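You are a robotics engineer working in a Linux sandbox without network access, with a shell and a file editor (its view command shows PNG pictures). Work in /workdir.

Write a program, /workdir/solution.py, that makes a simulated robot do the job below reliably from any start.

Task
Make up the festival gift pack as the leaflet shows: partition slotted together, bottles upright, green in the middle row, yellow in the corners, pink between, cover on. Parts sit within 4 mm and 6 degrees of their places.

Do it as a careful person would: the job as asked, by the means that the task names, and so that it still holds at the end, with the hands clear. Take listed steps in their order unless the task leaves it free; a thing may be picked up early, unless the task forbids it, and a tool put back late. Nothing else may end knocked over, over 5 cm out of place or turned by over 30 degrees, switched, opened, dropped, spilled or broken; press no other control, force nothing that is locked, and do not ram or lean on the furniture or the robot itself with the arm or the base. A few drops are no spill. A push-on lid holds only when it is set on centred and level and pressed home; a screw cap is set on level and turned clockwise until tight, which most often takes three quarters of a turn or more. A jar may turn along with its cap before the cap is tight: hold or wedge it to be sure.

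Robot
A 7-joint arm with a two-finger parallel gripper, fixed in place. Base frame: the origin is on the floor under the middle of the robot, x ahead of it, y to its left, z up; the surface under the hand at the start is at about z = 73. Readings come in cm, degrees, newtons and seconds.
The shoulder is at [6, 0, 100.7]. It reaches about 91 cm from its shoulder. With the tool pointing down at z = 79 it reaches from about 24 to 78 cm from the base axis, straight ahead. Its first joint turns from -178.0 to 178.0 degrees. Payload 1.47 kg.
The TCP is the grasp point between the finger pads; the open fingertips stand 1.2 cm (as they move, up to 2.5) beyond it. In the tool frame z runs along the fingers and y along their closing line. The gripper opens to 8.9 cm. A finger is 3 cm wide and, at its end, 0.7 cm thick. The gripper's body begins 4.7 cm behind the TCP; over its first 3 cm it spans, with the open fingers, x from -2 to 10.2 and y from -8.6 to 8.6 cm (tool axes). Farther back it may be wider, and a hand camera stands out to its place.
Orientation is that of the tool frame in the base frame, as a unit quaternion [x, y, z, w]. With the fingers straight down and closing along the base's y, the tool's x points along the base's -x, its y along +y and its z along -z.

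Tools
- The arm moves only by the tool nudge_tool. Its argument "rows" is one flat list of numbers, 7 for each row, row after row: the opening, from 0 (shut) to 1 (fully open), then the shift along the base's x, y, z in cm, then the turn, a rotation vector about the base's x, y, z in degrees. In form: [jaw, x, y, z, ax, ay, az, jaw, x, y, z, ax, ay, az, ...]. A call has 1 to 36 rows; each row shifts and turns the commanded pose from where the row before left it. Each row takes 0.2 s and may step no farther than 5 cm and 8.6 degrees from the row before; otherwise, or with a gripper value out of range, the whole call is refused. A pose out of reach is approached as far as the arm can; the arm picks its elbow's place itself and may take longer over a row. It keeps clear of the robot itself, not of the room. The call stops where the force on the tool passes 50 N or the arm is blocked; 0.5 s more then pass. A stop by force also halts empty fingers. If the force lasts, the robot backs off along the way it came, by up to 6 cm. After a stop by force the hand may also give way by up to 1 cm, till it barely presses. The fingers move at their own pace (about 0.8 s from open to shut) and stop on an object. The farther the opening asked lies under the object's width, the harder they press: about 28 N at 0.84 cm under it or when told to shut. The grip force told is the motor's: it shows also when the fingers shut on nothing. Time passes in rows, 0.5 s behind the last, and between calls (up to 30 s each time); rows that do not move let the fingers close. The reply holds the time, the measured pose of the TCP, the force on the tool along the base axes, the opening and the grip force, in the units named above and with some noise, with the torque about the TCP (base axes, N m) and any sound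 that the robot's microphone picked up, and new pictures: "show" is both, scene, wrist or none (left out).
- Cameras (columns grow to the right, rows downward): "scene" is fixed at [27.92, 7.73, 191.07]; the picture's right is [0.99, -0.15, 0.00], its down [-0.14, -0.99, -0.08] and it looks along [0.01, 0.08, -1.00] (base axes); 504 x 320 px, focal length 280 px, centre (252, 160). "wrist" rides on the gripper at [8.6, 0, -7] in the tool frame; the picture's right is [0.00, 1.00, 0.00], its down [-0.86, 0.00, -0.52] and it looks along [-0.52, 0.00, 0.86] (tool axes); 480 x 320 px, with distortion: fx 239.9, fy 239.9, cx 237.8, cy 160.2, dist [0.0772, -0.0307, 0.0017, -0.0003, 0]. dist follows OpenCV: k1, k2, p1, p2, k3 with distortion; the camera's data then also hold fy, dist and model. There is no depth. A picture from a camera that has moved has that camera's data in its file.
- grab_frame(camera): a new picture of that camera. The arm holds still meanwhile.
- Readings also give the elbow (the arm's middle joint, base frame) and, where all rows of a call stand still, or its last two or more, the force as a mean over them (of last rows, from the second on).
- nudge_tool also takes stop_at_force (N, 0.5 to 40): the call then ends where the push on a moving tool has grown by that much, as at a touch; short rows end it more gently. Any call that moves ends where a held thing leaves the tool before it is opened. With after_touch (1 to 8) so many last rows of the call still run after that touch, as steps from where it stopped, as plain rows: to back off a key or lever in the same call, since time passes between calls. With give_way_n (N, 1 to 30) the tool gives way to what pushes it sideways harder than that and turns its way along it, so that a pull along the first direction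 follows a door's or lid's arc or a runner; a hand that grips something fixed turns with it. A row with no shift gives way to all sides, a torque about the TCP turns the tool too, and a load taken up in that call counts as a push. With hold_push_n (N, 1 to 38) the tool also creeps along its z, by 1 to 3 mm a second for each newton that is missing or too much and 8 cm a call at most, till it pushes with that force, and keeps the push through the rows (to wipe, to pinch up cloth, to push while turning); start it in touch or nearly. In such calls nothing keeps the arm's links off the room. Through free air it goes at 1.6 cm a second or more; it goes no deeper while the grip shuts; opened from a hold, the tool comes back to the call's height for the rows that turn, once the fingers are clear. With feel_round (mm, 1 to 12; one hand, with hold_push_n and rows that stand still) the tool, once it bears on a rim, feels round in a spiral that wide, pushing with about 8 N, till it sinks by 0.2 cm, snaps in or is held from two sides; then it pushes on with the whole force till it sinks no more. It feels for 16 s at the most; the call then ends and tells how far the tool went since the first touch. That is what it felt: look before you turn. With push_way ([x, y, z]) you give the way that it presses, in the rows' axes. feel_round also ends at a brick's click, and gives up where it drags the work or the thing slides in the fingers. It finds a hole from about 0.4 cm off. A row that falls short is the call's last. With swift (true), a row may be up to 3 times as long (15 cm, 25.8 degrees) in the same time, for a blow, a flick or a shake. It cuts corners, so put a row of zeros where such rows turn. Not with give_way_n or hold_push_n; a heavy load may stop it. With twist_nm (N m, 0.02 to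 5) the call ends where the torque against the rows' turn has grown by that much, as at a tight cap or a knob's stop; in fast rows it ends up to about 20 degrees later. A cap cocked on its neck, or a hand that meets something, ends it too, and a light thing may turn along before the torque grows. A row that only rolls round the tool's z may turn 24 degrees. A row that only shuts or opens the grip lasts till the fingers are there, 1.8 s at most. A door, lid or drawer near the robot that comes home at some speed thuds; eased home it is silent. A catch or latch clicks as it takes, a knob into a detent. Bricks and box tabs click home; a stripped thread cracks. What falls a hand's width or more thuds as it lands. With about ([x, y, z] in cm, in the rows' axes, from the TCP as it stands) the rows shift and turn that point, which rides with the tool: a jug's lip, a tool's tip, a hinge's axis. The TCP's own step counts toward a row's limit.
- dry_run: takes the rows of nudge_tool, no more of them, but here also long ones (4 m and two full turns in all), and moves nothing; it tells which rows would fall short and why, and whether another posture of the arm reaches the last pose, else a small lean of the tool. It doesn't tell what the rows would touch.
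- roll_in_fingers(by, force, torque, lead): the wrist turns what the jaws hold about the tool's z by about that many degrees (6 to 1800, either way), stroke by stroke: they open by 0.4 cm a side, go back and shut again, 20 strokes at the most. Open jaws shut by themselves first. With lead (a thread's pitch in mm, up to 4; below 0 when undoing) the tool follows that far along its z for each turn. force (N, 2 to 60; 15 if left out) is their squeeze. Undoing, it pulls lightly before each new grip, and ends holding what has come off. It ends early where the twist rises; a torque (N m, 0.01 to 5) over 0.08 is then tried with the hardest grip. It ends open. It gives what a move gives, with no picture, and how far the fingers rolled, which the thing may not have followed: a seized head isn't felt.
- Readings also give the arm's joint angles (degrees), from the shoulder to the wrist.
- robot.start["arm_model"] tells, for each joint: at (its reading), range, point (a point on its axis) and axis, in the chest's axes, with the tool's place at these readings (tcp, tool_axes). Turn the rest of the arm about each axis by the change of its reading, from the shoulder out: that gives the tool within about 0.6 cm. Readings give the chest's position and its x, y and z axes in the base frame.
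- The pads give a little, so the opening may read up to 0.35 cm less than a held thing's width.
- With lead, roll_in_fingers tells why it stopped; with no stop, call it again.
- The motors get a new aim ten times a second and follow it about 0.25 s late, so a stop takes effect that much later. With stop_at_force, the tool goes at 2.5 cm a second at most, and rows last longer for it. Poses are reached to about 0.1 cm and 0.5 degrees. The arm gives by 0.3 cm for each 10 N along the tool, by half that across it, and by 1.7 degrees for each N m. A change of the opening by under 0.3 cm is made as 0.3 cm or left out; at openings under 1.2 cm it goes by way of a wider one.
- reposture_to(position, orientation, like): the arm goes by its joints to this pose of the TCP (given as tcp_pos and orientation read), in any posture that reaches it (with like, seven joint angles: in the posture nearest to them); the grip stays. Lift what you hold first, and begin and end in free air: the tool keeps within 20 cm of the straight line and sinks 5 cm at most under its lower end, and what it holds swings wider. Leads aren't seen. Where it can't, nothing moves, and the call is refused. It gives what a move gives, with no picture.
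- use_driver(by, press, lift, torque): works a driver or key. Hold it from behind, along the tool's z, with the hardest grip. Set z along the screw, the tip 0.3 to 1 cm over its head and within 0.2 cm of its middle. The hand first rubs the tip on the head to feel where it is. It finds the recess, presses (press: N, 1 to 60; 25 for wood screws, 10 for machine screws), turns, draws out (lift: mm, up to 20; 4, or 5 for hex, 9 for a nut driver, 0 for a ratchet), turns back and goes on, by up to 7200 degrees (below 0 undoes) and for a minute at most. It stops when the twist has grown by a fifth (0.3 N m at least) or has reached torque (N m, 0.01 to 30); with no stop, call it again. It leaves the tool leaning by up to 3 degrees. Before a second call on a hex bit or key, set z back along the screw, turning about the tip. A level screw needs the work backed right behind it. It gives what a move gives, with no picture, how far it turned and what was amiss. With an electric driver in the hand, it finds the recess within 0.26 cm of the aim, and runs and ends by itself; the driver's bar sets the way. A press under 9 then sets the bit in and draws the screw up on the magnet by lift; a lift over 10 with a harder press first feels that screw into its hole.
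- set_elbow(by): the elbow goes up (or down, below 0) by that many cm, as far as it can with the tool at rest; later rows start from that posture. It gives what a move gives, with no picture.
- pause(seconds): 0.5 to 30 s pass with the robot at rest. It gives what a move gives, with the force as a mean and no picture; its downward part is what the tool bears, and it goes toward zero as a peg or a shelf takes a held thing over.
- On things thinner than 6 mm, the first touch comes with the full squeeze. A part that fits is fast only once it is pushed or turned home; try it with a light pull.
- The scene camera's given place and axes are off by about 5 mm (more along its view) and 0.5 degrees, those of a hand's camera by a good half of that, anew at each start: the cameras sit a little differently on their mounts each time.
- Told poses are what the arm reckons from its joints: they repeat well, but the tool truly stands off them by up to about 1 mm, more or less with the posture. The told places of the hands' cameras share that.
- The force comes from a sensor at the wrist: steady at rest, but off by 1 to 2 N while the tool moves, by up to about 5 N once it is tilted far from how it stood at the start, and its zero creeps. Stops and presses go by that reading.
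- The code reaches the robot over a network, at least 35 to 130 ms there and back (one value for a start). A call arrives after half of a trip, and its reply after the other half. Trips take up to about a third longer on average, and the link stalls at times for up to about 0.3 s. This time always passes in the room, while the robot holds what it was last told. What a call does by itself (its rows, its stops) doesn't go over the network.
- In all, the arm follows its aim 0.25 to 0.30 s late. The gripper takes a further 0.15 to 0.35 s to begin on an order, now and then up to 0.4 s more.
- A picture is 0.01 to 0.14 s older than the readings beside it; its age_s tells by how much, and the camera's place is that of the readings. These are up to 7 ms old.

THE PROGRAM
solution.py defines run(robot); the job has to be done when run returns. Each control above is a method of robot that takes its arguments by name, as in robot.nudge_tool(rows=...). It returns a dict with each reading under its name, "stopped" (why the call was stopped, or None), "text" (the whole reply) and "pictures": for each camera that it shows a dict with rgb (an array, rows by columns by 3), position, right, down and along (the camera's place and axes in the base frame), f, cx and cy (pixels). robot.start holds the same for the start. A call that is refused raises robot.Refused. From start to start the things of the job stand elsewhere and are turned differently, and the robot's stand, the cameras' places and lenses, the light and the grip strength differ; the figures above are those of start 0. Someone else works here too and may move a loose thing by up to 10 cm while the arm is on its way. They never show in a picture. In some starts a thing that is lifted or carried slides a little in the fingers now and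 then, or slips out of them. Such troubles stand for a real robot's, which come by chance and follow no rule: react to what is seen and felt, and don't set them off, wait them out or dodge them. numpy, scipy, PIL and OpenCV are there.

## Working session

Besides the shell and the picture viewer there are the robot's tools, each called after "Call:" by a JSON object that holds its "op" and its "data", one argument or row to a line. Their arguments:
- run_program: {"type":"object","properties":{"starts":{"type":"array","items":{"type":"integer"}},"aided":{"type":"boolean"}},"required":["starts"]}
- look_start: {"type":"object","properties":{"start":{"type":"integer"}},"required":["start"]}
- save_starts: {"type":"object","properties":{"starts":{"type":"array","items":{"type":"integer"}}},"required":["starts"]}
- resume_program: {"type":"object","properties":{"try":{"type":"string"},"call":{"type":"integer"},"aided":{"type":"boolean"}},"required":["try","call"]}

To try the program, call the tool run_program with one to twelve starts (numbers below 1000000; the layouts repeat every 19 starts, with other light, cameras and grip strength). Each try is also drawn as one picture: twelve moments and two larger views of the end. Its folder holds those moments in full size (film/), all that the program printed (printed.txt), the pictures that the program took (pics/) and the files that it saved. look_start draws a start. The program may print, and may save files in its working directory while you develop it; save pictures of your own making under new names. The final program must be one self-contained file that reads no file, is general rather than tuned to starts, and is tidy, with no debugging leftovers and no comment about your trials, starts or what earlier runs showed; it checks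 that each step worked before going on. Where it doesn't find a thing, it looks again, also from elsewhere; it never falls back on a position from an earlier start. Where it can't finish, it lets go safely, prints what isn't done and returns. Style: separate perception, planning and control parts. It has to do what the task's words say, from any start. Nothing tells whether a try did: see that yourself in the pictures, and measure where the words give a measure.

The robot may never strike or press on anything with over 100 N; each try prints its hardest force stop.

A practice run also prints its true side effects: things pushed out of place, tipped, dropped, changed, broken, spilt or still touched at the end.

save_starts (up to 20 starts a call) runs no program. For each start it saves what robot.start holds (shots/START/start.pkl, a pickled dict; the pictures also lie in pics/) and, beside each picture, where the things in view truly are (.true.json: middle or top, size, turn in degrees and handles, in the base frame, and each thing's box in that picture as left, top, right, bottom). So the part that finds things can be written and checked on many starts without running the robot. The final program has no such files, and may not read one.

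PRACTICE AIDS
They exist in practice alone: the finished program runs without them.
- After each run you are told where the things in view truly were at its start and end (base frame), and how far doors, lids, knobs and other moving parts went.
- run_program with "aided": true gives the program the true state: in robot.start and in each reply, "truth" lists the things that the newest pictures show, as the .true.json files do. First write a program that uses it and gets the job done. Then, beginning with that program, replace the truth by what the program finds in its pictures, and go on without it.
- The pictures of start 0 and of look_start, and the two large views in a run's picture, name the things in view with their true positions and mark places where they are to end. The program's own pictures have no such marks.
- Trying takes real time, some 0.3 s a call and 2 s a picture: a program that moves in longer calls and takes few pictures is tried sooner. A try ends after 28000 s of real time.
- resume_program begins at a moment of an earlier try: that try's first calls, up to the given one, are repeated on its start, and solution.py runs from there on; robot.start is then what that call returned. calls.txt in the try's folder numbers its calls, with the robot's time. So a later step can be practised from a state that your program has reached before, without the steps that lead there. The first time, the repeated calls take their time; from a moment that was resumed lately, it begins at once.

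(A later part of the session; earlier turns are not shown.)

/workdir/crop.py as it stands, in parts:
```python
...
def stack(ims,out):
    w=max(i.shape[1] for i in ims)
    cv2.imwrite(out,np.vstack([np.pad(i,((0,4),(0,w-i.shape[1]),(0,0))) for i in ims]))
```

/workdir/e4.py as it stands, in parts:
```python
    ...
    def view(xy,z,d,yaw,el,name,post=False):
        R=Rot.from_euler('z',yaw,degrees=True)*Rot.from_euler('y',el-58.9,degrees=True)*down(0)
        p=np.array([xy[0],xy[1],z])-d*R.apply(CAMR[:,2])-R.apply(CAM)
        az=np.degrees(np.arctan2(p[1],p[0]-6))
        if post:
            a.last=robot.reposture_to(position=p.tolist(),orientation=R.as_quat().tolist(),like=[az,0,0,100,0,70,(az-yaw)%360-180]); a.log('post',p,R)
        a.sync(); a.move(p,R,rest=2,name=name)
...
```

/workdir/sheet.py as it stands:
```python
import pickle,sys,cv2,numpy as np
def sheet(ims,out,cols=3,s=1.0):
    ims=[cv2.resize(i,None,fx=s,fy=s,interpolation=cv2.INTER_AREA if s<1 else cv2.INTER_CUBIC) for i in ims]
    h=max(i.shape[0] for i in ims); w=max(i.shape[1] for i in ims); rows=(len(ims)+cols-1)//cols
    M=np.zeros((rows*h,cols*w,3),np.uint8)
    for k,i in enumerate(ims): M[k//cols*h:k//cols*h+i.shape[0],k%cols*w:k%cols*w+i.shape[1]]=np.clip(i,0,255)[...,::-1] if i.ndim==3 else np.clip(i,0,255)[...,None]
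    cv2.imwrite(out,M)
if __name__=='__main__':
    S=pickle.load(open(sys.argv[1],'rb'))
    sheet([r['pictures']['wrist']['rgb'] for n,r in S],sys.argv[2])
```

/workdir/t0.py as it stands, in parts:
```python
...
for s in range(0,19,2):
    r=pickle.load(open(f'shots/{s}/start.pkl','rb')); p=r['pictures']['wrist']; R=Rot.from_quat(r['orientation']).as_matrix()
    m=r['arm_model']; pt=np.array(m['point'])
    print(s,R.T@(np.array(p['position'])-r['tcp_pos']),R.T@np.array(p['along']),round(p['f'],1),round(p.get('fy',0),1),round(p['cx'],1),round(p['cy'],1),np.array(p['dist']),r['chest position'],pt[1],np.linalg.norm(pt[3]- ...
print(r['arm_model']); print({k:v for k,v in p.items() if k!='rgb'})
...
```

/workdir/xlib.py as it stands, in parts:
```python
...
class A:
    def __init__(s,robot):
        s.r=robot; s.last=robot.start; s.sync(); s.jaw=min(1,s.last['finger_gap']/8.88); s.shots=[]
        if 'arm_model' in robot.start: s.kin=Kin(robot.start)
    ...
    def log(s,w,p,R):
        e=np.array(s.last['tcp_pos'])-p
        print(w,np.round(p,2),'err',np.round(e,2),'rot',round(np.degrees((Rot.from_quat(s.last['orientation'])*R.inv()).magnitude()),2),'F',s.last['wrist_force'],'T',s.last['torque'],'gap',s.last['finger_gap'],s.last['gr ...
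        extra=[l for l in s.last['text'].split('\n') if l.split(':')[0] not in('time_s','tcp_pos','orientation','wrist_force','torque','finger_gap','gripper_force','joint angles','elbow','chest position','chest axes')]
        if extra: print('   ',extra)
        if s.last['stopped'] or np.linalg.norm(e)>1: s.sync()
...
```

View /workdir/v/a.png

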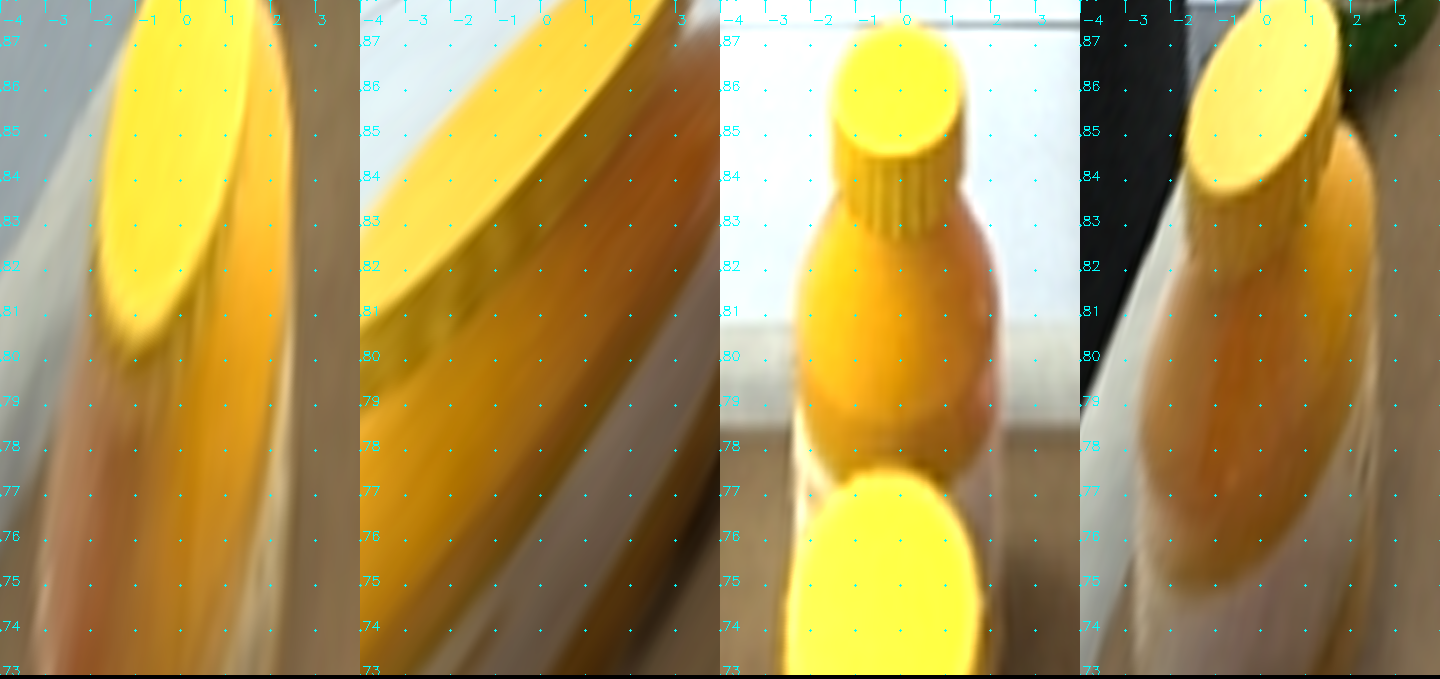

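```bash
cd /workdir && cat > src/a_head.py <<'E'
"""Makes up the festival gift pack: partition, twelve bottles, cover.

Lengths are in cm, angles in degrees, forces in N. A pose is a 4 x 4 matrix in
the base frame. A part's own frame sits in the middle of its top face, with x
along its length and z up.
"""
import math
from dataclasses import dataclass

import cv2
import numpy as np
from scipy.ndimage import gaussian_filter1d, map_coordinates
from scipy.optimize import least_squares
from scipy.spatial.transform import Rotation

# =============================================================================
# The parts and the hand
# =============================================================================
TABLE_Z = 73.0                  # first guess; the base gives the true height
BOARD = 0.8                     # thickness of the boards that the parts wait on

BASE_HEIGHT = 6.0               # the base's frame is level with its gold lip
BASE_DEPTH = 5.4
LIP_HALF = (10.45, 7.8)
LIP_SECTION = np.array([[0, 0], [0, -1.0], [0.3, 0], [0.6, -0.45], [0.6, -1.0]])
LEDGE_DEPTH = 1.0               # the cover stands on the ledge round the lip
PITCH = 5.3                     # from cell to cell

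STRIP_HEIGHT = 6.0
STRIP_THICKNESS = 0.3
STRIP_SPACING = 2.3             # in the rack
STRIP_TOPS = {                  # the stretches of each strip's upper edge
    'long': [(-10.35, -5.8), (-4.8, -0.5), (0.5, 4.8), (5.8, 10.35)],
    'short': [(-7.45, 7.45)],
}

BOTTLE_HEIGHT = 12.4
CAP_RADIUS = 1.42
BOTTLE_PROFILE = ([0, 1.8, 2.2, 5.0, BOTTLE_HEIGHT], [1.42, 1.42, 1.3, 2.25, 2.25])
COLOURS = ('green', 'pink', 'yellow')

COVER_HEIGHT = 9.0
COVER_HALF = (11.45, 8.8)
RIBBON_HALF_WIDTH = 1.1
KNOB_RADIUS = 1.85
KNOB_HEIGHT = 2.5

FULL_GAP = 8.88
FINGER_HALF_WIDTH = 1.5
FINGERTIP = 2.45                # how far nearly shut fingers reach beyond the TCP


# =============================================================================
# Geometry
# =============================================================================
def frame(position=(0, 0, 0), yaw=0.0, turn=None):
    """The pose at a position, turned by yaw about z or by a Rotation."""
    pose = np.eye(4)
    if turn is None:
        turn = Rotation.from_euler('z', yaw, degrees=True)
    pose[:3, :3] = turn.as_matrix()
    pose[:3, 3] = position
    return pose


def small_move(six):
    """The pose for a shift and a rotation vector."""
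    return frame(six[:3], turn=Rotation.from_rotvec(six[3:], degrees=True))


def shifted(pose, shift):
    """The pose moved along the base's axes."""
    return frame(shift) @ pose


def raised(pose, height):
    return shifted(pose, (0, 0, height))


def inverse(pose):
    return np.linalg.inv(pose)


def transform(pose, points):
    return np.asarray(points, float) @ pose[:3, :3].T + pose[:3, 3]


def rotation_of(pose):
    return Rotation.from_matrix(pose[:3, :3])


def yaw_of(pose):
    """The yaw, taken from the y axis so that a lean about y doesn't change it."""
    return math.degrees(math.atan2(-pose[0, 1], pose[1, 1]))


def tilt_of(pose):
    return math.degrees(math.acos(min(1.0, abs(pose[2, 2]))))


def wrap(angle, period=360.0):
    return (angle + period / 2) % period - period / 2


def unit(angle):
    """The level unit vector at an angle from x."""
    return np.array([math.cos(math.radians(angle)), math.sin(math.radians(angle)), 0.0])


def apart(a, b):
    """The level distance between two poses."""
    return float(np.linalg.norm(a[:2, 3] - b[:2, 3]))


E
cat > src/b_see.py <<'E'
# =============================================================================
# Perception: the wrist camera
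# =============================================================================
def tool_pose(reply):
    return frame(reply['tcp_pos'], turn=Rotation.from_quat(reply['orientation']))


def camera_axes(picture):
    return Rotation.from_matrix(np.column_stack([picture[k] for k in ('right', 'down', 'along')]))


class Camera:
    """The wrist camera: its lens, its seat on the hand and its colour balance."""

    def __init__(self, reply):
        picture = reply['pictures']['wrist']
        self.height, self.width = picture['rgb'].shape[:2]
        self.focal = np.array([picture['f'], picture.get('fy', picture['f'])], float)
        self.centre = np.array([picture['cx'], picture['cy']], float) - 0.5
        self.distortion = np.array(picture.get('dist', np.zeros(5)), float)
        self.told_mount = inverse(tool_pose(reply)) @ frame(picture['position'], turn=camera_axes(picture))
        self.correction = np.zeros(6)
        self.gain = np.ones(3)
        self.balance([picture['rgb']])

    @property
    def mount(self):
        return self.told_mount @ small_move(self.correction)

    def balance(self, images):
        """Sets the gains so that the room's greys come out as an even 0.5."""
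        pixels = np.vstack([cv2.blur(image, (5, 5))[::4, ::4].reshape(-1, 3) for image in images]).astype(float)
        pixels = pixels[pixels.sum(1) >= np.median(pixels.sum(1))] + 1
        tint = np.log(pixels / pixels.mean(1, keepdims=True))
        off_grey = np.abs(tint - np.median(tint, 0)).sum(1)
        self.gain = 0.5 / np.median(pixels[off_grey <= np.median(off_grey)], 0)

    def pixels(self, points):
        """Where points, given in the camera's frame, fall in the picture."""
        depth = np.maximum(points[..., 2], 1e-3)
        x, y = np.clip(points[..., 0] / depth, -1.4, 1.4), np.clip(points[..., 1] / depth, -1.1, 1.1)
        k1, k2, p1, p2, k3 = self.distortion
        r2 = x * x + y * y
        radial = 1 + r2 * (k1 + r2 * (k2 + r2 * k3))
        bent = np.stack([x * radial + 2 * p1 * x * y + p2 * (r2 + 2 * x * x),
                         y * radial + p1 * (r2 + 2 * y * y) + 2 * p2 * x * y], -1)
        return bent * self.focal + self.centre


class View:
    """One wrist picture with the pose that it was taken from."""

    def __init__(self, camera, reply):
        picture = reply['pictures']['wrist']
        self.camera = camera
        self.raw = picture['rgb']
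        self.gap = reply['finger_gap']
        self.tool = frame(reply['tcp_pos'], turn=camera_axes(picture) * rotation_of(camera.told_mount).inv())
        self.blockers = []      # poses of bottles that may stand in the line of sight

    @property
    def rgb(self):
        return (self.raw * self.camera.gain).astype(np.float32)

    @property
    def eye(self):
        return self.tool @ self.camera.mount

    def project(self, points):
        return self.camera.pixels(transform(inverse(self.eye), points))

    def clear_pixels(self):
        """The mask of the pixels that show the room and not the fingers."""
        mask = np.zeros(self.raw.shape[:2], np.uint8)
        mask[2:-2, 2:-2] = 1
        inner = self.gap / 2 - 0.15
        tip = np.interp(self.gap, [4.0, FULL_GAP], [FINGERTIP, 1.2]) + 0.15
        to_camera = inverse(self.camera.mount)
        for side in (1, -1):
            for levels in (((tip, 1.1), (tip - 3.5, 1.7)), ((tip - 3.5, 1.9), (-5.0, 4.5))):
                corners = [(x, side * y, z) for z, thick in levels for x in (-1.7, 1.7) for y in (inner, inner + thick)]
                hull = cv2.convexHull(self.camera.pixels(transform(to_camera, corners)).astype(np.int32))
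                cv2.fillConvexPoly(mask, hull, 0)
        return mask

    def sees(self, points):
        """Which points are in the picture and hidden neither by fingers nor by bottles."""
        uv = self.project(points)
        seen = map_coordinates(self.clear_pixels(), [uv[:, 1], uv[:, 0]], order=0) > 0
        eye = self.eye[:3, 3]
        depths = np.linspace(0, BOTTLE_HEIGHT, 14)
        radii = np.interp(depths, *BOTTLE_PROFILE) + 0.2
        rays = points - eye
        lengths = np.linalg.norm(rays, axis=1)
        for bottle in self.blockers:
            axis = transform(bottle, np.outer(-depths, [0, 0, 1]))
            share = (axis[:, 2, None] - eye[2]) / np.minimum(rays[:, 2], -1e-3 * lengths)
            miss = np.linalg.norm(eye[:2] + share[..., None] * rays[:, :2] - axis[:, None, :2], axis=2)
            seen &= ~((miss < radii[:, None]) & (share > 0) & (share < 1.02)).any(0)
        return seen

    def plan(self, plane, half, step):
        """The picture laid out on a plane's x-y rectangle, and the mask of what it covers."""
        xs, ys = (np.arange(-round(h / step), round(h / step) + 1) * step for h in half)
        grid = np.stack([*np.meshgrid(xs, ys), np.zeros((len(ys), len(xs)))], -1)
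        u, v = np.moveaxis(self.project(transform(plane, grid)).astype(np.float32), -1, 0)
        image = cv2.remap(self.rgb, u, v, cv2.INTER_LINEAR, borderMode=cv2.BORDER_REPLICATE)
        return image, cv2.remap(self.clear_pixels(), u, v, cv2.INTER_NEAREST) > 0

    def footprint(self, z):
        """A level plane and half sizes that take in most of what the picture shows at a height."""
        eye = self.eye
        height = eye[2, 3] - z
        rays = np.array([[x, y, 1] for x in (-1, 1) for y in (-0.67, 0.67)]) @ eye[:3, :3].T
        plane = frame((*eye[:2, 3], z), yaw_of(self.tool))
        corners = (rays * height / np.maximum(-rays[:, 2:], 0.6)) @ plane[:3, :3]
        low, high = corners.min(0)[:2], corners.max(0)[:2]
        return plane @ frame((*(low + high) / 2, 0)), (high - low) / 2


# =============================================================================
# Perception: fitting a part's outline to the edges in the pictures
# =============================================================================
def brightness(rgb):
    return rgb.mean(-1)


def goldness(rgb):
    return rgb[..., 1] - rgb[..., 2]


def yellowness(rgb):
    return (rgb[..., 0] + rgb[..., 1]) / 2 - rgb[..., 2]


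@dataclass
class Edges:
    """Points on a part's outline, with the outward normal and the tangent at each."""
    points: np.ndarray
    normals: np.ndarray
    tangents: np.ndarray

    @staticmethod
    def level(rows):
        points, normals = (np.array(column, float) for column in zip(*rows))
        return Edges(points, normals, np.cross(normals, [0, 0, 1]))


class BaseShape:
    """Both outlines of the gold lip."""

    @staticmethod
    def feature(view, pose):
        return goldness(view.rgb)

    @staticmethod
    def edges(eye):
        rows = []
        for side in range(4):
            out, along = unit(90 * side), unit(90 * side + 90)
            half, length = LIP_HALF[side % 2], LIP_HALF[1 - side % 2]
            section = LIP_SECTION + [half, 0]
            slopes = (section[:, 0] - eye @ out) / (eye[2] - section[:, 1])
            for (reach, z), sign in ((section[slopes.argmax()], 1), (section[slopes.argmin()], -1)):
                for t in np.arange(-length + 0.7, length - 0.6, 0.5):
                    at_rib = side % 2 == 0 and abs(abs(t) - PITCH / 2) < 1.3
                    if not (at_rib and sign < 0):
                        rows.append((out * reach + along * t + [0, 0, z], out * sign))
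        return Edges.level(rows)


class CoverShape:
    """The ribbon's cross on the cover's top."""

    @staticmethod
    def feature(view, pose):
        return yellowness(view.rgb)

    @staticmethod
    def edges(eye):
        rows = []
        for arm in range(4):
            out, across = unit(90 * arm), unit(90 * arm + 90)
            for t in np.arange(3.0, COVER_HALF[arm % 2] - 0.4, 0.4):
                rows += [(out * t + across * side * RIBBON_HALF_WIDTH, across * side) for side in (1, -1)]
            if eye @ out < COVER_HALF[arm % 2] - 1.0:
                rows += [(out * COVER_HALF[arm % 2] + across * t, out) for t in (-0.6, -0.2, 0.2, 0.6)]
        return Edges.level(rows)


@dataclass
class StripShape:
    """The bright upper edge of a strip."""
    kind: str

    @staticmethod
    def feature(view, pose):
        return brightness(view.rgb)

    def edges(self, eye):
        rows = []
        for start, end in STRIP_TOPS[self.kind]:
            for x in np.arange(start + 0.3, end - 0.2, 0.4):
                rows += [((x, side * STRIP_THICKNESS / 2, 0), (0, side, 0)) for side in (1, -1)]
            for y in (-0.05, 0, 0.05):
                rows += [((start, y, 0), (-1, 0, 0)), ((end, y, 0), (1, 0, 0))]
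        return Edges.level(rows)


class CapShape:
    """The rim of a cap's flat top."""

    @staticmethod
    def feature(view, pose):
        """Likeness to the colour in the middle of the cap."""
        rgb = view.rgb
        uv = view.project(transform(pose, [unit(a) * r for a in range(0, 360, 30) for r in (0.3, 0.7)]))
        colour = [np.median(map_coordinates(rgb[..., c], [uv[:, 1], uv[:, 0]], order=1)) for c in range(3)]
        return -np.linalg.norm(rgb - np.float32(colour), axis=-1)

    @staticmethod
    def edges(eye):
        return Edges.level([(unit(a) * CAP_RADIUS, unit(a)) for a in range(0, 360, 6)])


@dataclass
class Trace:
    """Where a picture shows the edges that a pose predicts."""
    view: View
    points: np.ndarray          # in the part's frame
    pixels: np.ndarray
    across: np.ndarray          # unit normals in the picture
    expected: int               # how many of the outline's points should have shown

    def errors(self, pose):
        return ((self.view.project(transform(pose, self.points)) - self.pixels) * self.across).sum(1)


def trace(view, shape, pose, reach):
    """Seeks the steepest fall of the shape's feature within reach of each outline point."""
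    eye = view.eye[:3, 3]
    edges = shape.edges(transform(inverse(pose), eye))
    seen = view.sees(transform(pose, edges.points))
    points, normals, tangents = edges.points[seen], edges.normals[seen], edges.tangents[seen]
    if not len(points):
        return Trace(view, points, np.zeros((0, 2)), np.zeros((0, 2)), 0)
    uv, ahead, outside = (view.project(transform(pose, points + 0.05 * d)) for d in (0, tangents, normals))
    across = (ahead - uv)[:, ::-1] * [1, -1]
    across *= np.sign(((outside - uv) * across).sum(1))[:, None] / (np.linalg.norm(across, axis=1)[:, None] + 1e-9)
    limit = np.maximum(1.5, reach * view.camera.focal[0] / np.linalg.norm(transform(pose, points) - eye, axis=1))
    steps = np.arange(-limit.max() - 2.5, limit.max() + 2.6, 0.25)
    line = uv[:, None] + steps[None, :, None] * across[:, None]
    feature = shape.feature(view, pose)
    profile = sum(map_coordinates(feature, (line + k * across[:, None, ::-1] * [1, -1]).T[::-1], order=1, mode='nearest').T
                  for k in (-0.7, 0, 0.7)) / 3
    fall = -4 * gaussian_filter1d(profile, 2.5, axis=1, order=1)
    best = np.where(np.abs(steps) <= limit[:, None], fall, -1).argmax(1)
    before, peak, after = (fall[np.arange(len(best)), best + k] for k in (-1, 0, 1))
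    found = (peak > 0.008) & (peak >= before) & (peak >= after)
    offset = steps[best] + 0.125 * (before - after) / np.minimum(before - 2 * peak + after, -1e-9)
    return Trace(view, points[found], (uv + offset[:, None] * across)[found], across[found], len(points))


@dataclass
class Fit:
    """A fitted pose and how well the pictures bear it out."""
    pose: np.ndarray
    support: float              # the share of the outline in sight that lies on an edge
    matches: int
    doubt: np.ndarray           # the standard error of each of the six coordinates


def fit(views, shape, pose, slack, reaches=(0.6, 0.3, 0.15)):
    """Moves a pose onto the edges; slack tells how free each of its own six coordinates is."""
    slack = np.array(slack, float)
    free = slack > 0
    move = np.zeros(6)

    def moved(values):
        move[free] = values
        return pose @ small_move(move)

    def errors(values):
        return np.hstack([t.errors(moved(values)) for t in traces] + [0.3 * values / slack[free]])

    values = np.zeros(free.sum())
    for reach in reaches:
        traces = [trace(view, shape, moved(values), reach) for view in views]
        result = least_squares(errors, values, loss='cauchy', f_scale=max(0.5, 2.5 * reach), x_scale=slack[free])
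        values = result.x
    matches = int((np.abs(result.fun[:-len(values)]) < 0.9).sum())
    doubt = np.zeros(6)
    doubt[free] = 0.5 * np.sqrt(np.diag(np.linalg.inv(result.jac.T @ result.jac + np.diag(0.25 / slack[free] ** 2))))
    return Fit(moved(values), matches / max(1, sum(t.expected for t in traces)), matches, doubt)


def calibrate(camera, views, base):
    """Finds the camera's true seat, and the base's pose, from views all round the base."""
    spread = np.array([0.4, 0.4, 0.4, 0.4, 0.4, 0.4])

    def apply(values):
        camera.correction = values[:6]
        return base @ frame(values[6:9], values[9])

    def errors(values):
        pose = apply(values)
        return np.hstack([t.errors(pose) for t in traces] + [0.3 * values[:6] / spread])

    values = np.r_[camera.correction, np.zeros(4)]
    own = [fit([view], BaseShape, base, (1, 1, 1, 0.5, 0.5, 2), (1.0, 0.5, 0.25)) for view in views]
    traces = [trace(view, BaseShape, f.pose, 0.15) for view, f in zip(views, own) if f.support > 0.5]
    for scale in (3.0, 0.5):
        values = least_squares(errors, values, loss='cauchy', f_scale=scale).x
    return fit(views, BaseShape, apply(values), (1, 1, 1, 0, 0, 2), (0.15,))


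# =============================================================================
# Perception: finding the parts
# =============================================================================
def top_hat(image, size):
    """What stands out as narrower than size pixels."""
    kernel = cv2.getStructuringElement(cv2.MORPH_ELLIPSE, (int(size) | 1, int(size) | 1))
    return cv2.morphologyEx(image, cv2.MORPH_TOPHAT, kernel)


def stencil(pattern, radius, step, yaw):
    """A matched filter for a pattern of +1, -1 and 0 over x and y, turned by yaw."""
    ticks = np.arange(-round(radius / step), round(radius / step) + 1) * step
    u, v = np.meshgrid(ticks, ticks)
    c, s = unit(yaw)[:2]
    weights = pattern(c * u + s * v, c * v - s * u).astype(np.float32)
    for part in (weights > 0, weights < 0):
        weights[part] /= max(1, part.sum())
    return weights


def match(image, plane, step, pattern, radius, yaws, count=1, spacing=3.0):
    """The best places of a pattern in a plan, as (score, pose), best first."""
    scores = np.array([cv2.filter2D(image, -1, stencil(pattern, radius, step, yaw), borderType=cv2.BORDER_CONSTANT)
                       for yaw in yaws])
    best, turn = scores.max(0), scores.argmax(0)
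    return [(score, plane @ frame((x, y, 0), yaws[turn[row, column]]))
            for score, x, y, row, column in peaks(best, step, count, spacing)]


def peaks(score, step, count, spacing):
    """The highest points of a score map, as (score, x, y, row, column)."""
    score, found = score.astype(np.float32), []
    for _ in range(count):
        _, value, _, (column, row) = cv2.minMaxLoc(score)
        found.append((value, (column - score.shape[1] // 2) * step, (row - score.shape[0] // 2) * step, row, column))
        cv2.circle(score, (column, row), round(spacing / step), -1.0, -1)
    return found


def lip_pattern(x, y):
    outside = np.maximum(np.abs(x) - LIP_HALF[0], np.abs(y) - LIP_HALF[1]) - 0.3
    return 1.0 * (np.abs(outside) < 0.35) - (np.abs(np.abs(outside) - 1.1) < 0.3)


def ribbon_pattern(x, y):
    x, y = np.abs(x), np.abs(y)
    off = np.minimum(x, y)
    within = (x < COVER_HALF[0]) & (y < COVER_HALF[1])
    beyond = ~within & (x < COVER_HALF[0] + 2.5) & (y < COVER_HALF[1] + 2.5) & (off < RIBBON_HALF_WIDTH)
    return 1.0 * (within & (off < RIBBON_HALF_WIDTH)) - (within & (off > 1.4) & (off < 2.4)) - beyond


def rack_pattern(x, y):
    off = np.abs(wrap(y, STRIP_SPACING))
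    within = (np.abs(x) < 7.5) & (np.abs(y) < 2.5 * STRIP_SPACING)
    return 1.0 * (within & (off < 0.25)) - (within & (off > 0.55))


def strip_pattern(kind):
    def pattern(x, y):
        on_top = np.any([(x > start) & (x < end) for start, end in STRIP_TOPS[kind]], 0)
        on_line = np.abs(y) < STRIP_THICKNESS / 2
        beside = on_top & (np.abs(np.abs(y) - 0.5) < 0.15)
        return 1.0 * (on_line & on_top) - (on_line & ~on_top & (np.abs(x) < 11.3)) - beside
    return pattern


def find_base(view, z):
    """The base anywhere in a view, its lip at about height z, or None."""
    step = 0.3
    plane, half = view.footprint(z)
    image, known = view.plan(plane, half, step)
    red, green, blue = np.moveaxis(cv2.GaussianBlur(image, (0, 0), 1.0), -1, 0)
    maroon = cv2.dilate(((red > 1.35 * green) & (blue > 0.85 * green)).astype(np.uint8), np.ones((7, 7), np.uint8))
    lip = np.clip(top_hat(goldness(image), 1.6 / step) / 0.12, 0, 1) * maroon * known
    for score, pose in match(lip, plane, step, lip_pattern, 15.0, np.arange(0, 180, 3.0), count=2):
        if score > 0.12:
            found = fit([view], BaseShape, pose, (1, 1, 0.5, 0, 0, 3), (0.8, 0.4, 0.15))
            if found.support > 0.6 and found.matches > 70 and found.doubt[:2].max() < 0.05:
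                return found
    return None


def find_cover(view, z):
    """The cover anywhere in a view, its top at about height z, or None."""
    step = 0.3
    plane, half = view.footprint(z)
    image, known = view.plan(plane, half, step)
    ribbon = np.clip(top_hat(goldness(image), 4.0 / step) / 0.15, 0, 1) * known
    for score, pose in match(ribbon, plane, step, ribbon_pattern, 14.5, np.arange(0, 180, 3.0), count=2):
        if score > 0.25:
            fits = [fit([view], CoverShape, pose @ frame(yaw=turn), (1, 1, 0.5, 0, 0, 3), (0.8, 0.4, 0.15))
                    for turn in (0, 90)]
            found = max(fits, key=lambda f: f.support)
            if found.support > 0.7 and found.matches > 70:
                return found
    return None


def strip_ridges(image, known, step):
    """How much each point of a plan looks like the narrow tan edge of a strip."""
    red, green, blue = np.moveaxis(cv2.GaussianBlur(image, (0, 0), 0.1 / step), -1, 0)
    tan = (red > 1.12 * blue) & (green > 1.03 * blue) & (red > green) & (red < 1.5 * green)
    return np.clip(top_hat(brightness(image), 0.9 / step) / 0.12, 0, 1) * tan * known


def find_rack(view, z):
    """The pose of the middle of the row of strips in a view, as (score, pose), or None."""
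    step = 0.2
    plane, half = view.footprint(z)
    ridges = strip_ridges(*view.plan(plane, half, step), step)
    (score, pose), = match(ridges, plane, step, rack_pattern, 9.6, np.arange(0, 180, 3.0))
    return (score, pose) if score > 0.15 else None


def find_strips(view, near, half, turn):
    """The standing strips round a pose, turned from it by up to turn, as (kind, pose)."""
    step = 0.1
    ridges = strip_ridges(*view.plan(near, np.add(half, 11.5), step), step)
    yaws = np.arange(-turn, turn + 0.1, 1.5)
    guesses = [(score, kind, pose) for kind in STRIP_TOPS
               for score, pose in match(ridges, near, step, strip_pattern(kind), 11.5, yaws, count=12, spacing=1.5)]
    strips = []
    for score, kind, pose in sorted(guesses, key=lambda guess: -guess[0]):
        offsets = [transform(inverse(other), pose[:3, 3]) for _, other in strips]
        if score > 0.3 and not any(abs(y) < 0.9 and abs(x) < 15 for x, y, _ in offsets):
            strips.append((kind, pose))
    return strips


def colour_name(rgb):
    """The bottle colour that an RGB value shows, or None."""
    red, green, blue = rgb
    if green > 1.3 * red and green > 1.1 * blue:
        return 'green'
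    if red > 1.35 * green and blue > 1.1 * green:
        return 'pink'
    if min(red, green) > 1.55 * blue and red < 1.5 * green:
        return 'yellow'
    return None


def cap_scores(view, plane, half, step):
    """For each point of a plan, how well a plain, coloured disc of a cap's size fits there."""
    image, known = view.plan(plane, half, step)
    image = cv2.GaussianBlur(image, (0, 0), 0.08 / step)
    size = round(1.4 / step) | 1
    middle = cv2.blur(image, (size, size))

    def difference(angle, radius):
        x, y = unit(angle)[:2] * radius / step
        there = cv2.warpAffine(image, np.float32([[1, 0, -x], [0, 1, -y]]), image.shape[1::-1],
                               borderMode=cv2.BORDER_REPLICATE)
        return np.linalg.norm(there - middle, axis=-1)

    level = np.linalg.norm(middle, axis=-1) + 0.05
    rim = np.mean([np.clip((difference(a, CAP_RADIUS + 0.3) - 1.5 * difference(a, CAP_RADIUS - 0.35)) / (0.12 * level), -1, 1)
                   for a in range(0, 360, 20)], 0)
    vivid = middle.max(-1) > 1.4 * middle.min(-1)
    whole = cv2.erode(known.astype(np.uint8), np.ones((size, size), np.uint8))
    return rim * vivid * whole, middle


def find_caps(view, plane, half, count=20):
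    """The caps whose tops lie near a plane, as (colour, Fit)."""
    step = 0.15
    scores, colours = cap_scores(view, plane, half, step)
    caps = []
    for score, x, y, row, column in peaks(scores, step, count, 2.5):
        colour = colour_name(colours[row, column])
        if score > 0.3 and colour:
            found = fit([view], CapShape, plane @ frame((x, y, 0)), (1, 1, 0.3, 0, 0, 0), (0.3, 0.15))
            if found.support > 0.6 and found.matches > 25:
                caps.append((colour, found))
    return caps


E
cat src/a_head.py src/b_see.py > per.py
cat > t2.py <<'E'
import pickle,time,sys
from per import *
from sheet import sheet
np.set_printoptions(suppress=True,linewidth=200,precision=2)
def tr(r,name): return [t for t in r if name in t['name']]
def cmp(p,t):
    return np.r_[p[:2,3]-t['centre'][:2],p[2,3],wrap(yaw_of(p)-t['yaw'],180)]
for s in (1,2,3,8,9,11,14,16):
    S=pickle.load(open(f'runs/006_start{s}/shots.pkl','rb')); st=pickle.load(open(f'shots/{s}/start.pkl','rb'))
    import json; T=json.load(open(f'shots/{s}/pics/000_scene.true.json'))['things']
    allT=T+[t for n,r in S for t in r['truth']]
    cam=Camera(st); V=[View(cam,r) for n,r in S]; cam.balance([v.raw for v in V[:3]])
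    print('start',s,0.5/cam.gain)
    t0=time.time()
    for k,v in enumerate(V[:7]):
        o=[]
        f=find_base(v,79)
        if f: o.append(f"base {cmp(f.pose,tr(allT,'base')[0])} {f.support:.2f} {f.matches}")
        f=find_cover(v,82.8)
        if f: o.append(f"cover {cmp(f.pose,tr(allT,'cover')[0])} {f.support:.2f} {f.matches}")
        f=find_rack(v,79.8)
        if f: o.append(f"rack {f[0]:.2f} {cmp(f[1],tr(allT,'short')[2])}")
        c=find_caps(v,*v.footprint(86.2))
        bt=[t for t in allT if 'bottle' in t['name']]; nm={'green':'khus','pink':'rose','yellow':'mango'}
        good=sum(min(np.linalg.norm(f.pose[:2,3]-t['centre'][:2]) for t in bt if nm[cn] in t['name'])<1.2 for cn,f in c)
        o.append(f'caps {good}/{len(c)}')
        print('  ',k,' | '.join(o))
    print(time.time()-t0)
E
python t2.py
```

```text
start 1 [115. 112. 104.]
   0 caps 5/10
   1 base [-0.38 -0.34 79.14 -0.36] 0.99 202 | rack 0.17 [ 34.74 -23.14  79.8  -87.14] | caps 6/9
   2 base [-0.03 -0.41 79.44 -0.01] 1.00 217 | cover [-0.06 -0.62 83.39  0.69] 1.00 89 | rack 0.71 [ 0.28 -0.73 79.8   0.94] | caps 0/1
   3 cover [-0.1  -0.28 83.01  0.52] 1.00 150 | rack 0.41 [ 3.92 -1.05 79.8  -0.66] | caps 0/1
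   4 cover [ 0.04 -0.23 83.22  0.61] 0.94 96 | rack 0.62 [ 0.2  -0.33 79.8  -0.06] | caps 0/0
   5 base [-0.16 -0.18 79.37  0.08] 0.99 251 | rack 0.19 [ 24.29 -17.73  79.8  -84.94] | caps 0/2
   6 rack 0.17 [ 31.63 -20.01  79.8  -86.73] | caps 8/11
11.616082191467285
start 2 [166. 167. 159.]
   0 base [-0.07  0.08 79.07  0.44] 1.00 254 | cover [ 0.08 -0.35 83.34 -0.47] 1.00 128 | rack 0.16 [  9.01 -47.98  79.8  -87.92] | caps 0/5
   1 cover [-0.1   0.05 82.9  -0.4 ] 1.00 156 | rack 0.72 [-0.04 -0.32 79.8  -0.05] | caps 0/1
   2 cover [-0.72  0.35 83.36 -0.19] 1.00 90 | caps 0/0
   3 cover [-0.    0.07 82.82 -0.36] 1.00 150 | rack 0.45 [ 2.39 -2.5  79.8   0.24] | caps 0/1
   4 cover [-0.05  0.01 82.7  -0.31] 0.98 100 | rack 0.60 [ 2.23  0.01 79.8  -0.15] | caps 0/0
   5 base [-0.04  0.1  78.98  0.42] 0.96 245 | rack 0.40 [ 2.38 -3.   79.8   0.44] | caps 3/3
   6 base [ 0.09  0.04 78.97  0.44] 1.00 103 | rack 0.15 [ 13.42 -36.    79.8    3.67] | caps 10/13
11.60352611541748
start 3 [127. 124. 113.]
   0 caps 5/10
   1 base [-0.64 -0.   79.18  0.45] 0.99 221 | rack 0.18 [ 34.34 -12.95  79.8  -34.98] | caps 7/13
   2 base [-0.49 -0.16 78.72  0.44] 1.00 235 | cover [-0.67 -0.52 83.18  0.63] 1.00 77 | rack 0.77 [-0.38 -0.52 79.8   1.98] | caps 0/3
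   3 cover [-0.41 -0.28 82.88  0.71] 1.00 151 | rack 0.42 [ 3.06 -0.04 79.8  -0.25] | caps 0/1
   4 cover [-0.14 -0.49 82.67  0.72] 0.99 102 | rack 0.59 [ 0.02 -0.52 79.8   0.14] | caps 0/0
   5 base [-0.56 -0.2  79.04  0.3 ] 0.97 247 | rack 0.22 [ 30.9  -16.9   79.8  -33.43] | caps 1/1
   6 base [-0.59 -0.02 79.11  0.6 ] 1.00 140 | rack 0.17 [ 37.64 -15.5   79.8  -35.  ] | caps 8/12
11.688332557678223
start 8 [145. 141. 128.]
   0 base [ 0.18  0.26 79.36 -0.44] 0.98 216 | rack 0.32 [ 1.9  -3.28 79.8   0.02] | caps 6/9
   1 base [-0.07  0.23 79.61 -0.4 ] 0.99 203 | cover [-0.04  0.21 83.21  0.39] 1.00 144 | rack 0.71 [-0.13 -0.27 79.8   0.89] | caps 0/2
   2 rack 0.73 [ 0.1   0.38 79.8  -0.81] | caps 0/0
   3 cover [-0.24  0.42 83.17  0.34] 1.00 156 | rack 0.35 [-0.76 -1.8  79.8  -0.85] | caps 0/1
   4 cover [-0.68  0.27 83.55  0.32] 0.99 98 | rack 0.69 [-0.47  0.27 79.8  -0.32] | caps 0/0
   5 base [ 0.11  0.37 79.2  -0.22] 1.00 254 | rack 0.25 [-1.89 -9.12 79.8  -0.91] | caps 0/4
   6 base [ 0.28  0.16 79.07 -0.18] 0.97 184 | rack 0.20 [ 10.18 -43.97  79.8   85.13] | caps 7/11
12.253726959228516
start 9 [128. 158. 173.]
   0 caps 4/9
   1 base [-0.15 -0.08 78.72  0.03] 0.97 185 | rack 0.40 [ 5.53 -2.08 79.8   0.95] | caps 7/12
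   2 base [ 0.03 -0.07 78.89  0.22] 0.98 195 | cover [ 0.03 -0.2  82.73 -0.07] 0.96 142 | rack 0.71 [ 0.53 -0.59 79.8  -0.66] | caps 0/1
   3 cover [ 0.03 -0.15 82.7  -0.07] 0.99 148 | rack 0.50 [ 3.67 -0.15 79.8   0.33] | caps 0/1
   4 cover [ 0.14 -0.1  82.66 -0.09] 0.98 100 | rack 0.65 [ 0.04 -0.06 79.8   0.1 ] | caps 0/0
   5 base [-0.17 -0.18 78.89  0.14] 1.00 253 | rack 0.32 [ 2.44 -2.37 79.8  -1.28] | caps 2/4
   6 base [-0.23 -0.04 78.6   0.14] 0.99 142 | rack 0.20 [ 31.76 -15.27  79.8   -9.32] | caps 8/11
11.593625783920288
start 11 [124. 125. 115.]
   0 caps 9/12
   1 base [-0.19 -0.   78.81  0.23] 0.99 252 | cover [-0.03 -0.13 82.96  0.16] 1.00 123 | rack 0.22 [ 1.07  2.15 79.8   2.03] | caps 1/10
   2 base [-0.11 -0.2  78.44  0.1 ] 0.98 128 | cover [-0.19 -0.1  82.72  0.  ] 1.00 156 | rack 0.81 [-0.31  0.08 79.8  -0.14] | caps 0/1
   3 cover [-0.03 -0.15 82.67  0.07] 1.00 148 | rack 0.49 [ 2.08 -1.83 79.8   0.89] | caps 0/1
   4 cover [ 0.11 -0.14 82.58 -0.04] 0.98 101 | rack 0.61 [ 0.06 -0.14 79.8   0.17] | caps 0/0
   5 base [-0.21 -0.24 78.8   0.01] 0.96 245 | rack 0.39 [ 3.64 -0.47 79.8  -0.7 ] | caps 0/1
   6 caps 8/11
12.018493175506592
start 14 [140. 141. 126.]
   0 caps 8/13
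   1 base [-0.05  0.22 79.67 -0.38] 1.00 238 | rack 0.20 [ 32.04 -27.06  79.8   21.86] | caps 7/11
   2 base [-0.15 -0.09 79.31 -0.41] 1.00 216 | cover [ 0.01 -0.16 83.49 -0.19] 1.00 97 | rack 0.73 [ 0.12 -0.05 79.8  -1.18] | caps 0/2
   3 cover [-0.13 -0.03 83.33 -0.14] 1.00 152 | rack 0.36 [ 1.94 -2.55 79.8  -1.11] | caps 0/0
   4 cover [-0.09 -0.2  83.28 -0.13] 0.98 100 | rack 0.65 [ 0.05 -0.24 79.8  -0.51] | caps 0/0
   5 base [-0.08  0.25 79.43 -0.41] 0.93 235 | rack 0.19 [ 38.52 -17.16  79.8   19.23] | caps 0/4
   6 base [ 0.09  0.33 79.42 -0.42] 0.99 170 | rack 0.17 [ 31.88 -21.75  79.8   20.49] | caps 8/12
11.68818211555481
start 16 [112. 113. 105.]
   0 caps 7/11
   1 base [ 0.11 -0.04 79.09 -0.29] 1.00 254 | rack 0.51 [ 3.19 -3.51 79.8   1.04] | caps 8/14
   2 base [ 0.35  0.19 78.56 -0.34] 0.98 209 | cover [ 0.04 -0.09 83.08 -0.3 ] 1.00 125 | rack 0.83 [ 0.67 -0.51 79.8  -0.88] | caps 1/5
   3 cover [ 0.2  -0.05 82.72 -0.18] 1.00 148 | rack 0.46 [ 2.05 -1.79 79.8   0.11] | caps 0/1
   4 cover [ 0.12  0.15 82.69 -0.27] 0.98 101 | rack 0.62 [ 0.17  0.28 79.8   0.14] | caps 0/0
   5 base [ 0.08 -0.15 78.87 -0.36] 0.98 248 | rack 0.27 [ 2.29 -2.33 79.8  -1.79] | caps 1/4
   6 base [ 0.12 -0.15 78.94 -0.16] 0.99 149 | rack 0.16 [ 34.01 -19.84  79.8  -78.14] | caps 8/11
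11.815693378448486
```

```bash
cd /workdir && cat > t3.py <<'E'
import pickle,time,sys,json
from per import *
from sheet import sheet
np.set_printoptions(suppress=True,linewidth=200,precision=2)
ims=[]
for s,k in ((1,6),(9,6),(16,1),(8,6)):
    S=pickle.load(open(f'runs/006_start{s}/shots.pkl','rb')); st=pickle.load(open(f'shots/{s}/start.pkl','rb'))
    allT=[t for n,r in S for t in r['truth']]
    cam=Camera(st); V=[View(cam,r) for n,r in S]; cam.balance([v.raw for v in V[:3]])
    v=V[k]; c=np.mean([t['centre'] for t in allT if 'bottle' in t['name']],0)
    pl=frame((c[0],c[1],86.2)); sc,mid=cap_scores(v,pl,(19,19),.15); im,kn=v.plan(pl,(19,19),.15)
    im=np.ascontiguousarray(im*255*(0.5+0.5*kn[...,None])).astype(np.float32)
    im=cv2.resize(im,None,fx=1.8,fy=1.8,interpolation=cv2.INTER_CUBIC)
    for cn,f in find_caps(v,pl,(19,19)):
        p=((f.pose[:2,3]-c[:2])/.15+sc.shape[0]//2+.5)*1.8; cv2.circle(im,(int(p[0]),int(p[1])),19,(255,255,255),1); cv2.putText(im,cn[0]+'%.2f'%f.support,(int(p[0])+18,int(p[1])),0,.4,(255,255,255))
    ims+=[im,cv2.resize(np.clip(sc,0,1)*255,None,fx=1.8,fy=1.8)]
    for t in S[6][1]['truth']:
        if 'bottle' in t['name']:
            u=v.project(np.array([*t['centre'][:2],86.2])); print(t['name'][:4],v.rgb[int(u[1]),int(u[0])],end=' ')
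    print()
sheet(ims[0::2]+ims[1::2],'v/a.png',4,0.85)
E
python t3.py
```

```text
mang [0.58 0.47 0.12] rose [0.5  0.21 0.38] rose [0.53 0.21 0.38] mang [0.59 0.46 0.1 ] khus [0.22 0.38 0.28] khus [0.2  0.37 0.27] khus [0.18 0.38 0.26] khus [0.13 0.33 0.2 ] mang [0.56 0.45 0.08] 
mang [0.57 0.46 0.13] rose [0.08 0.09 0.1 ] rose [0.52 0.22 0.37] mang [0.59 0.47 0.13] khus [0.23 0.39 0.3 ] khus [0.21 0.39 0.29] khus [0.18 0.37 0.26] khus [0.15 0.35 0.24] mang [0.59 0.47 0.12] 
mang [0.68 0.54 0.1 ] rose [0.62 0.27 0.43] rose [0.58 0.23 0.41] mang [0.66 0.53 0.11] khus [0.16 0.4  0.24] khus [0.15 0.38 0.25] khus [0.13 0.36 0.21] khus [0.13 0.35 0.22] mang [0.62 0.49 0.09] 
mang [0.58 0.46 0.12] rose [0.5  0.21 0.34] rose [0.49 0.19 0.33] mang [0.55 0.44 0.1 ] khus [0.21 0.37 0.26] khus [0.18 0.34 0.23] khus [0.14 0.31 0.2 ] khus [0.12 0.28 0.17] mang [0.52 0.41 0.08] 
```

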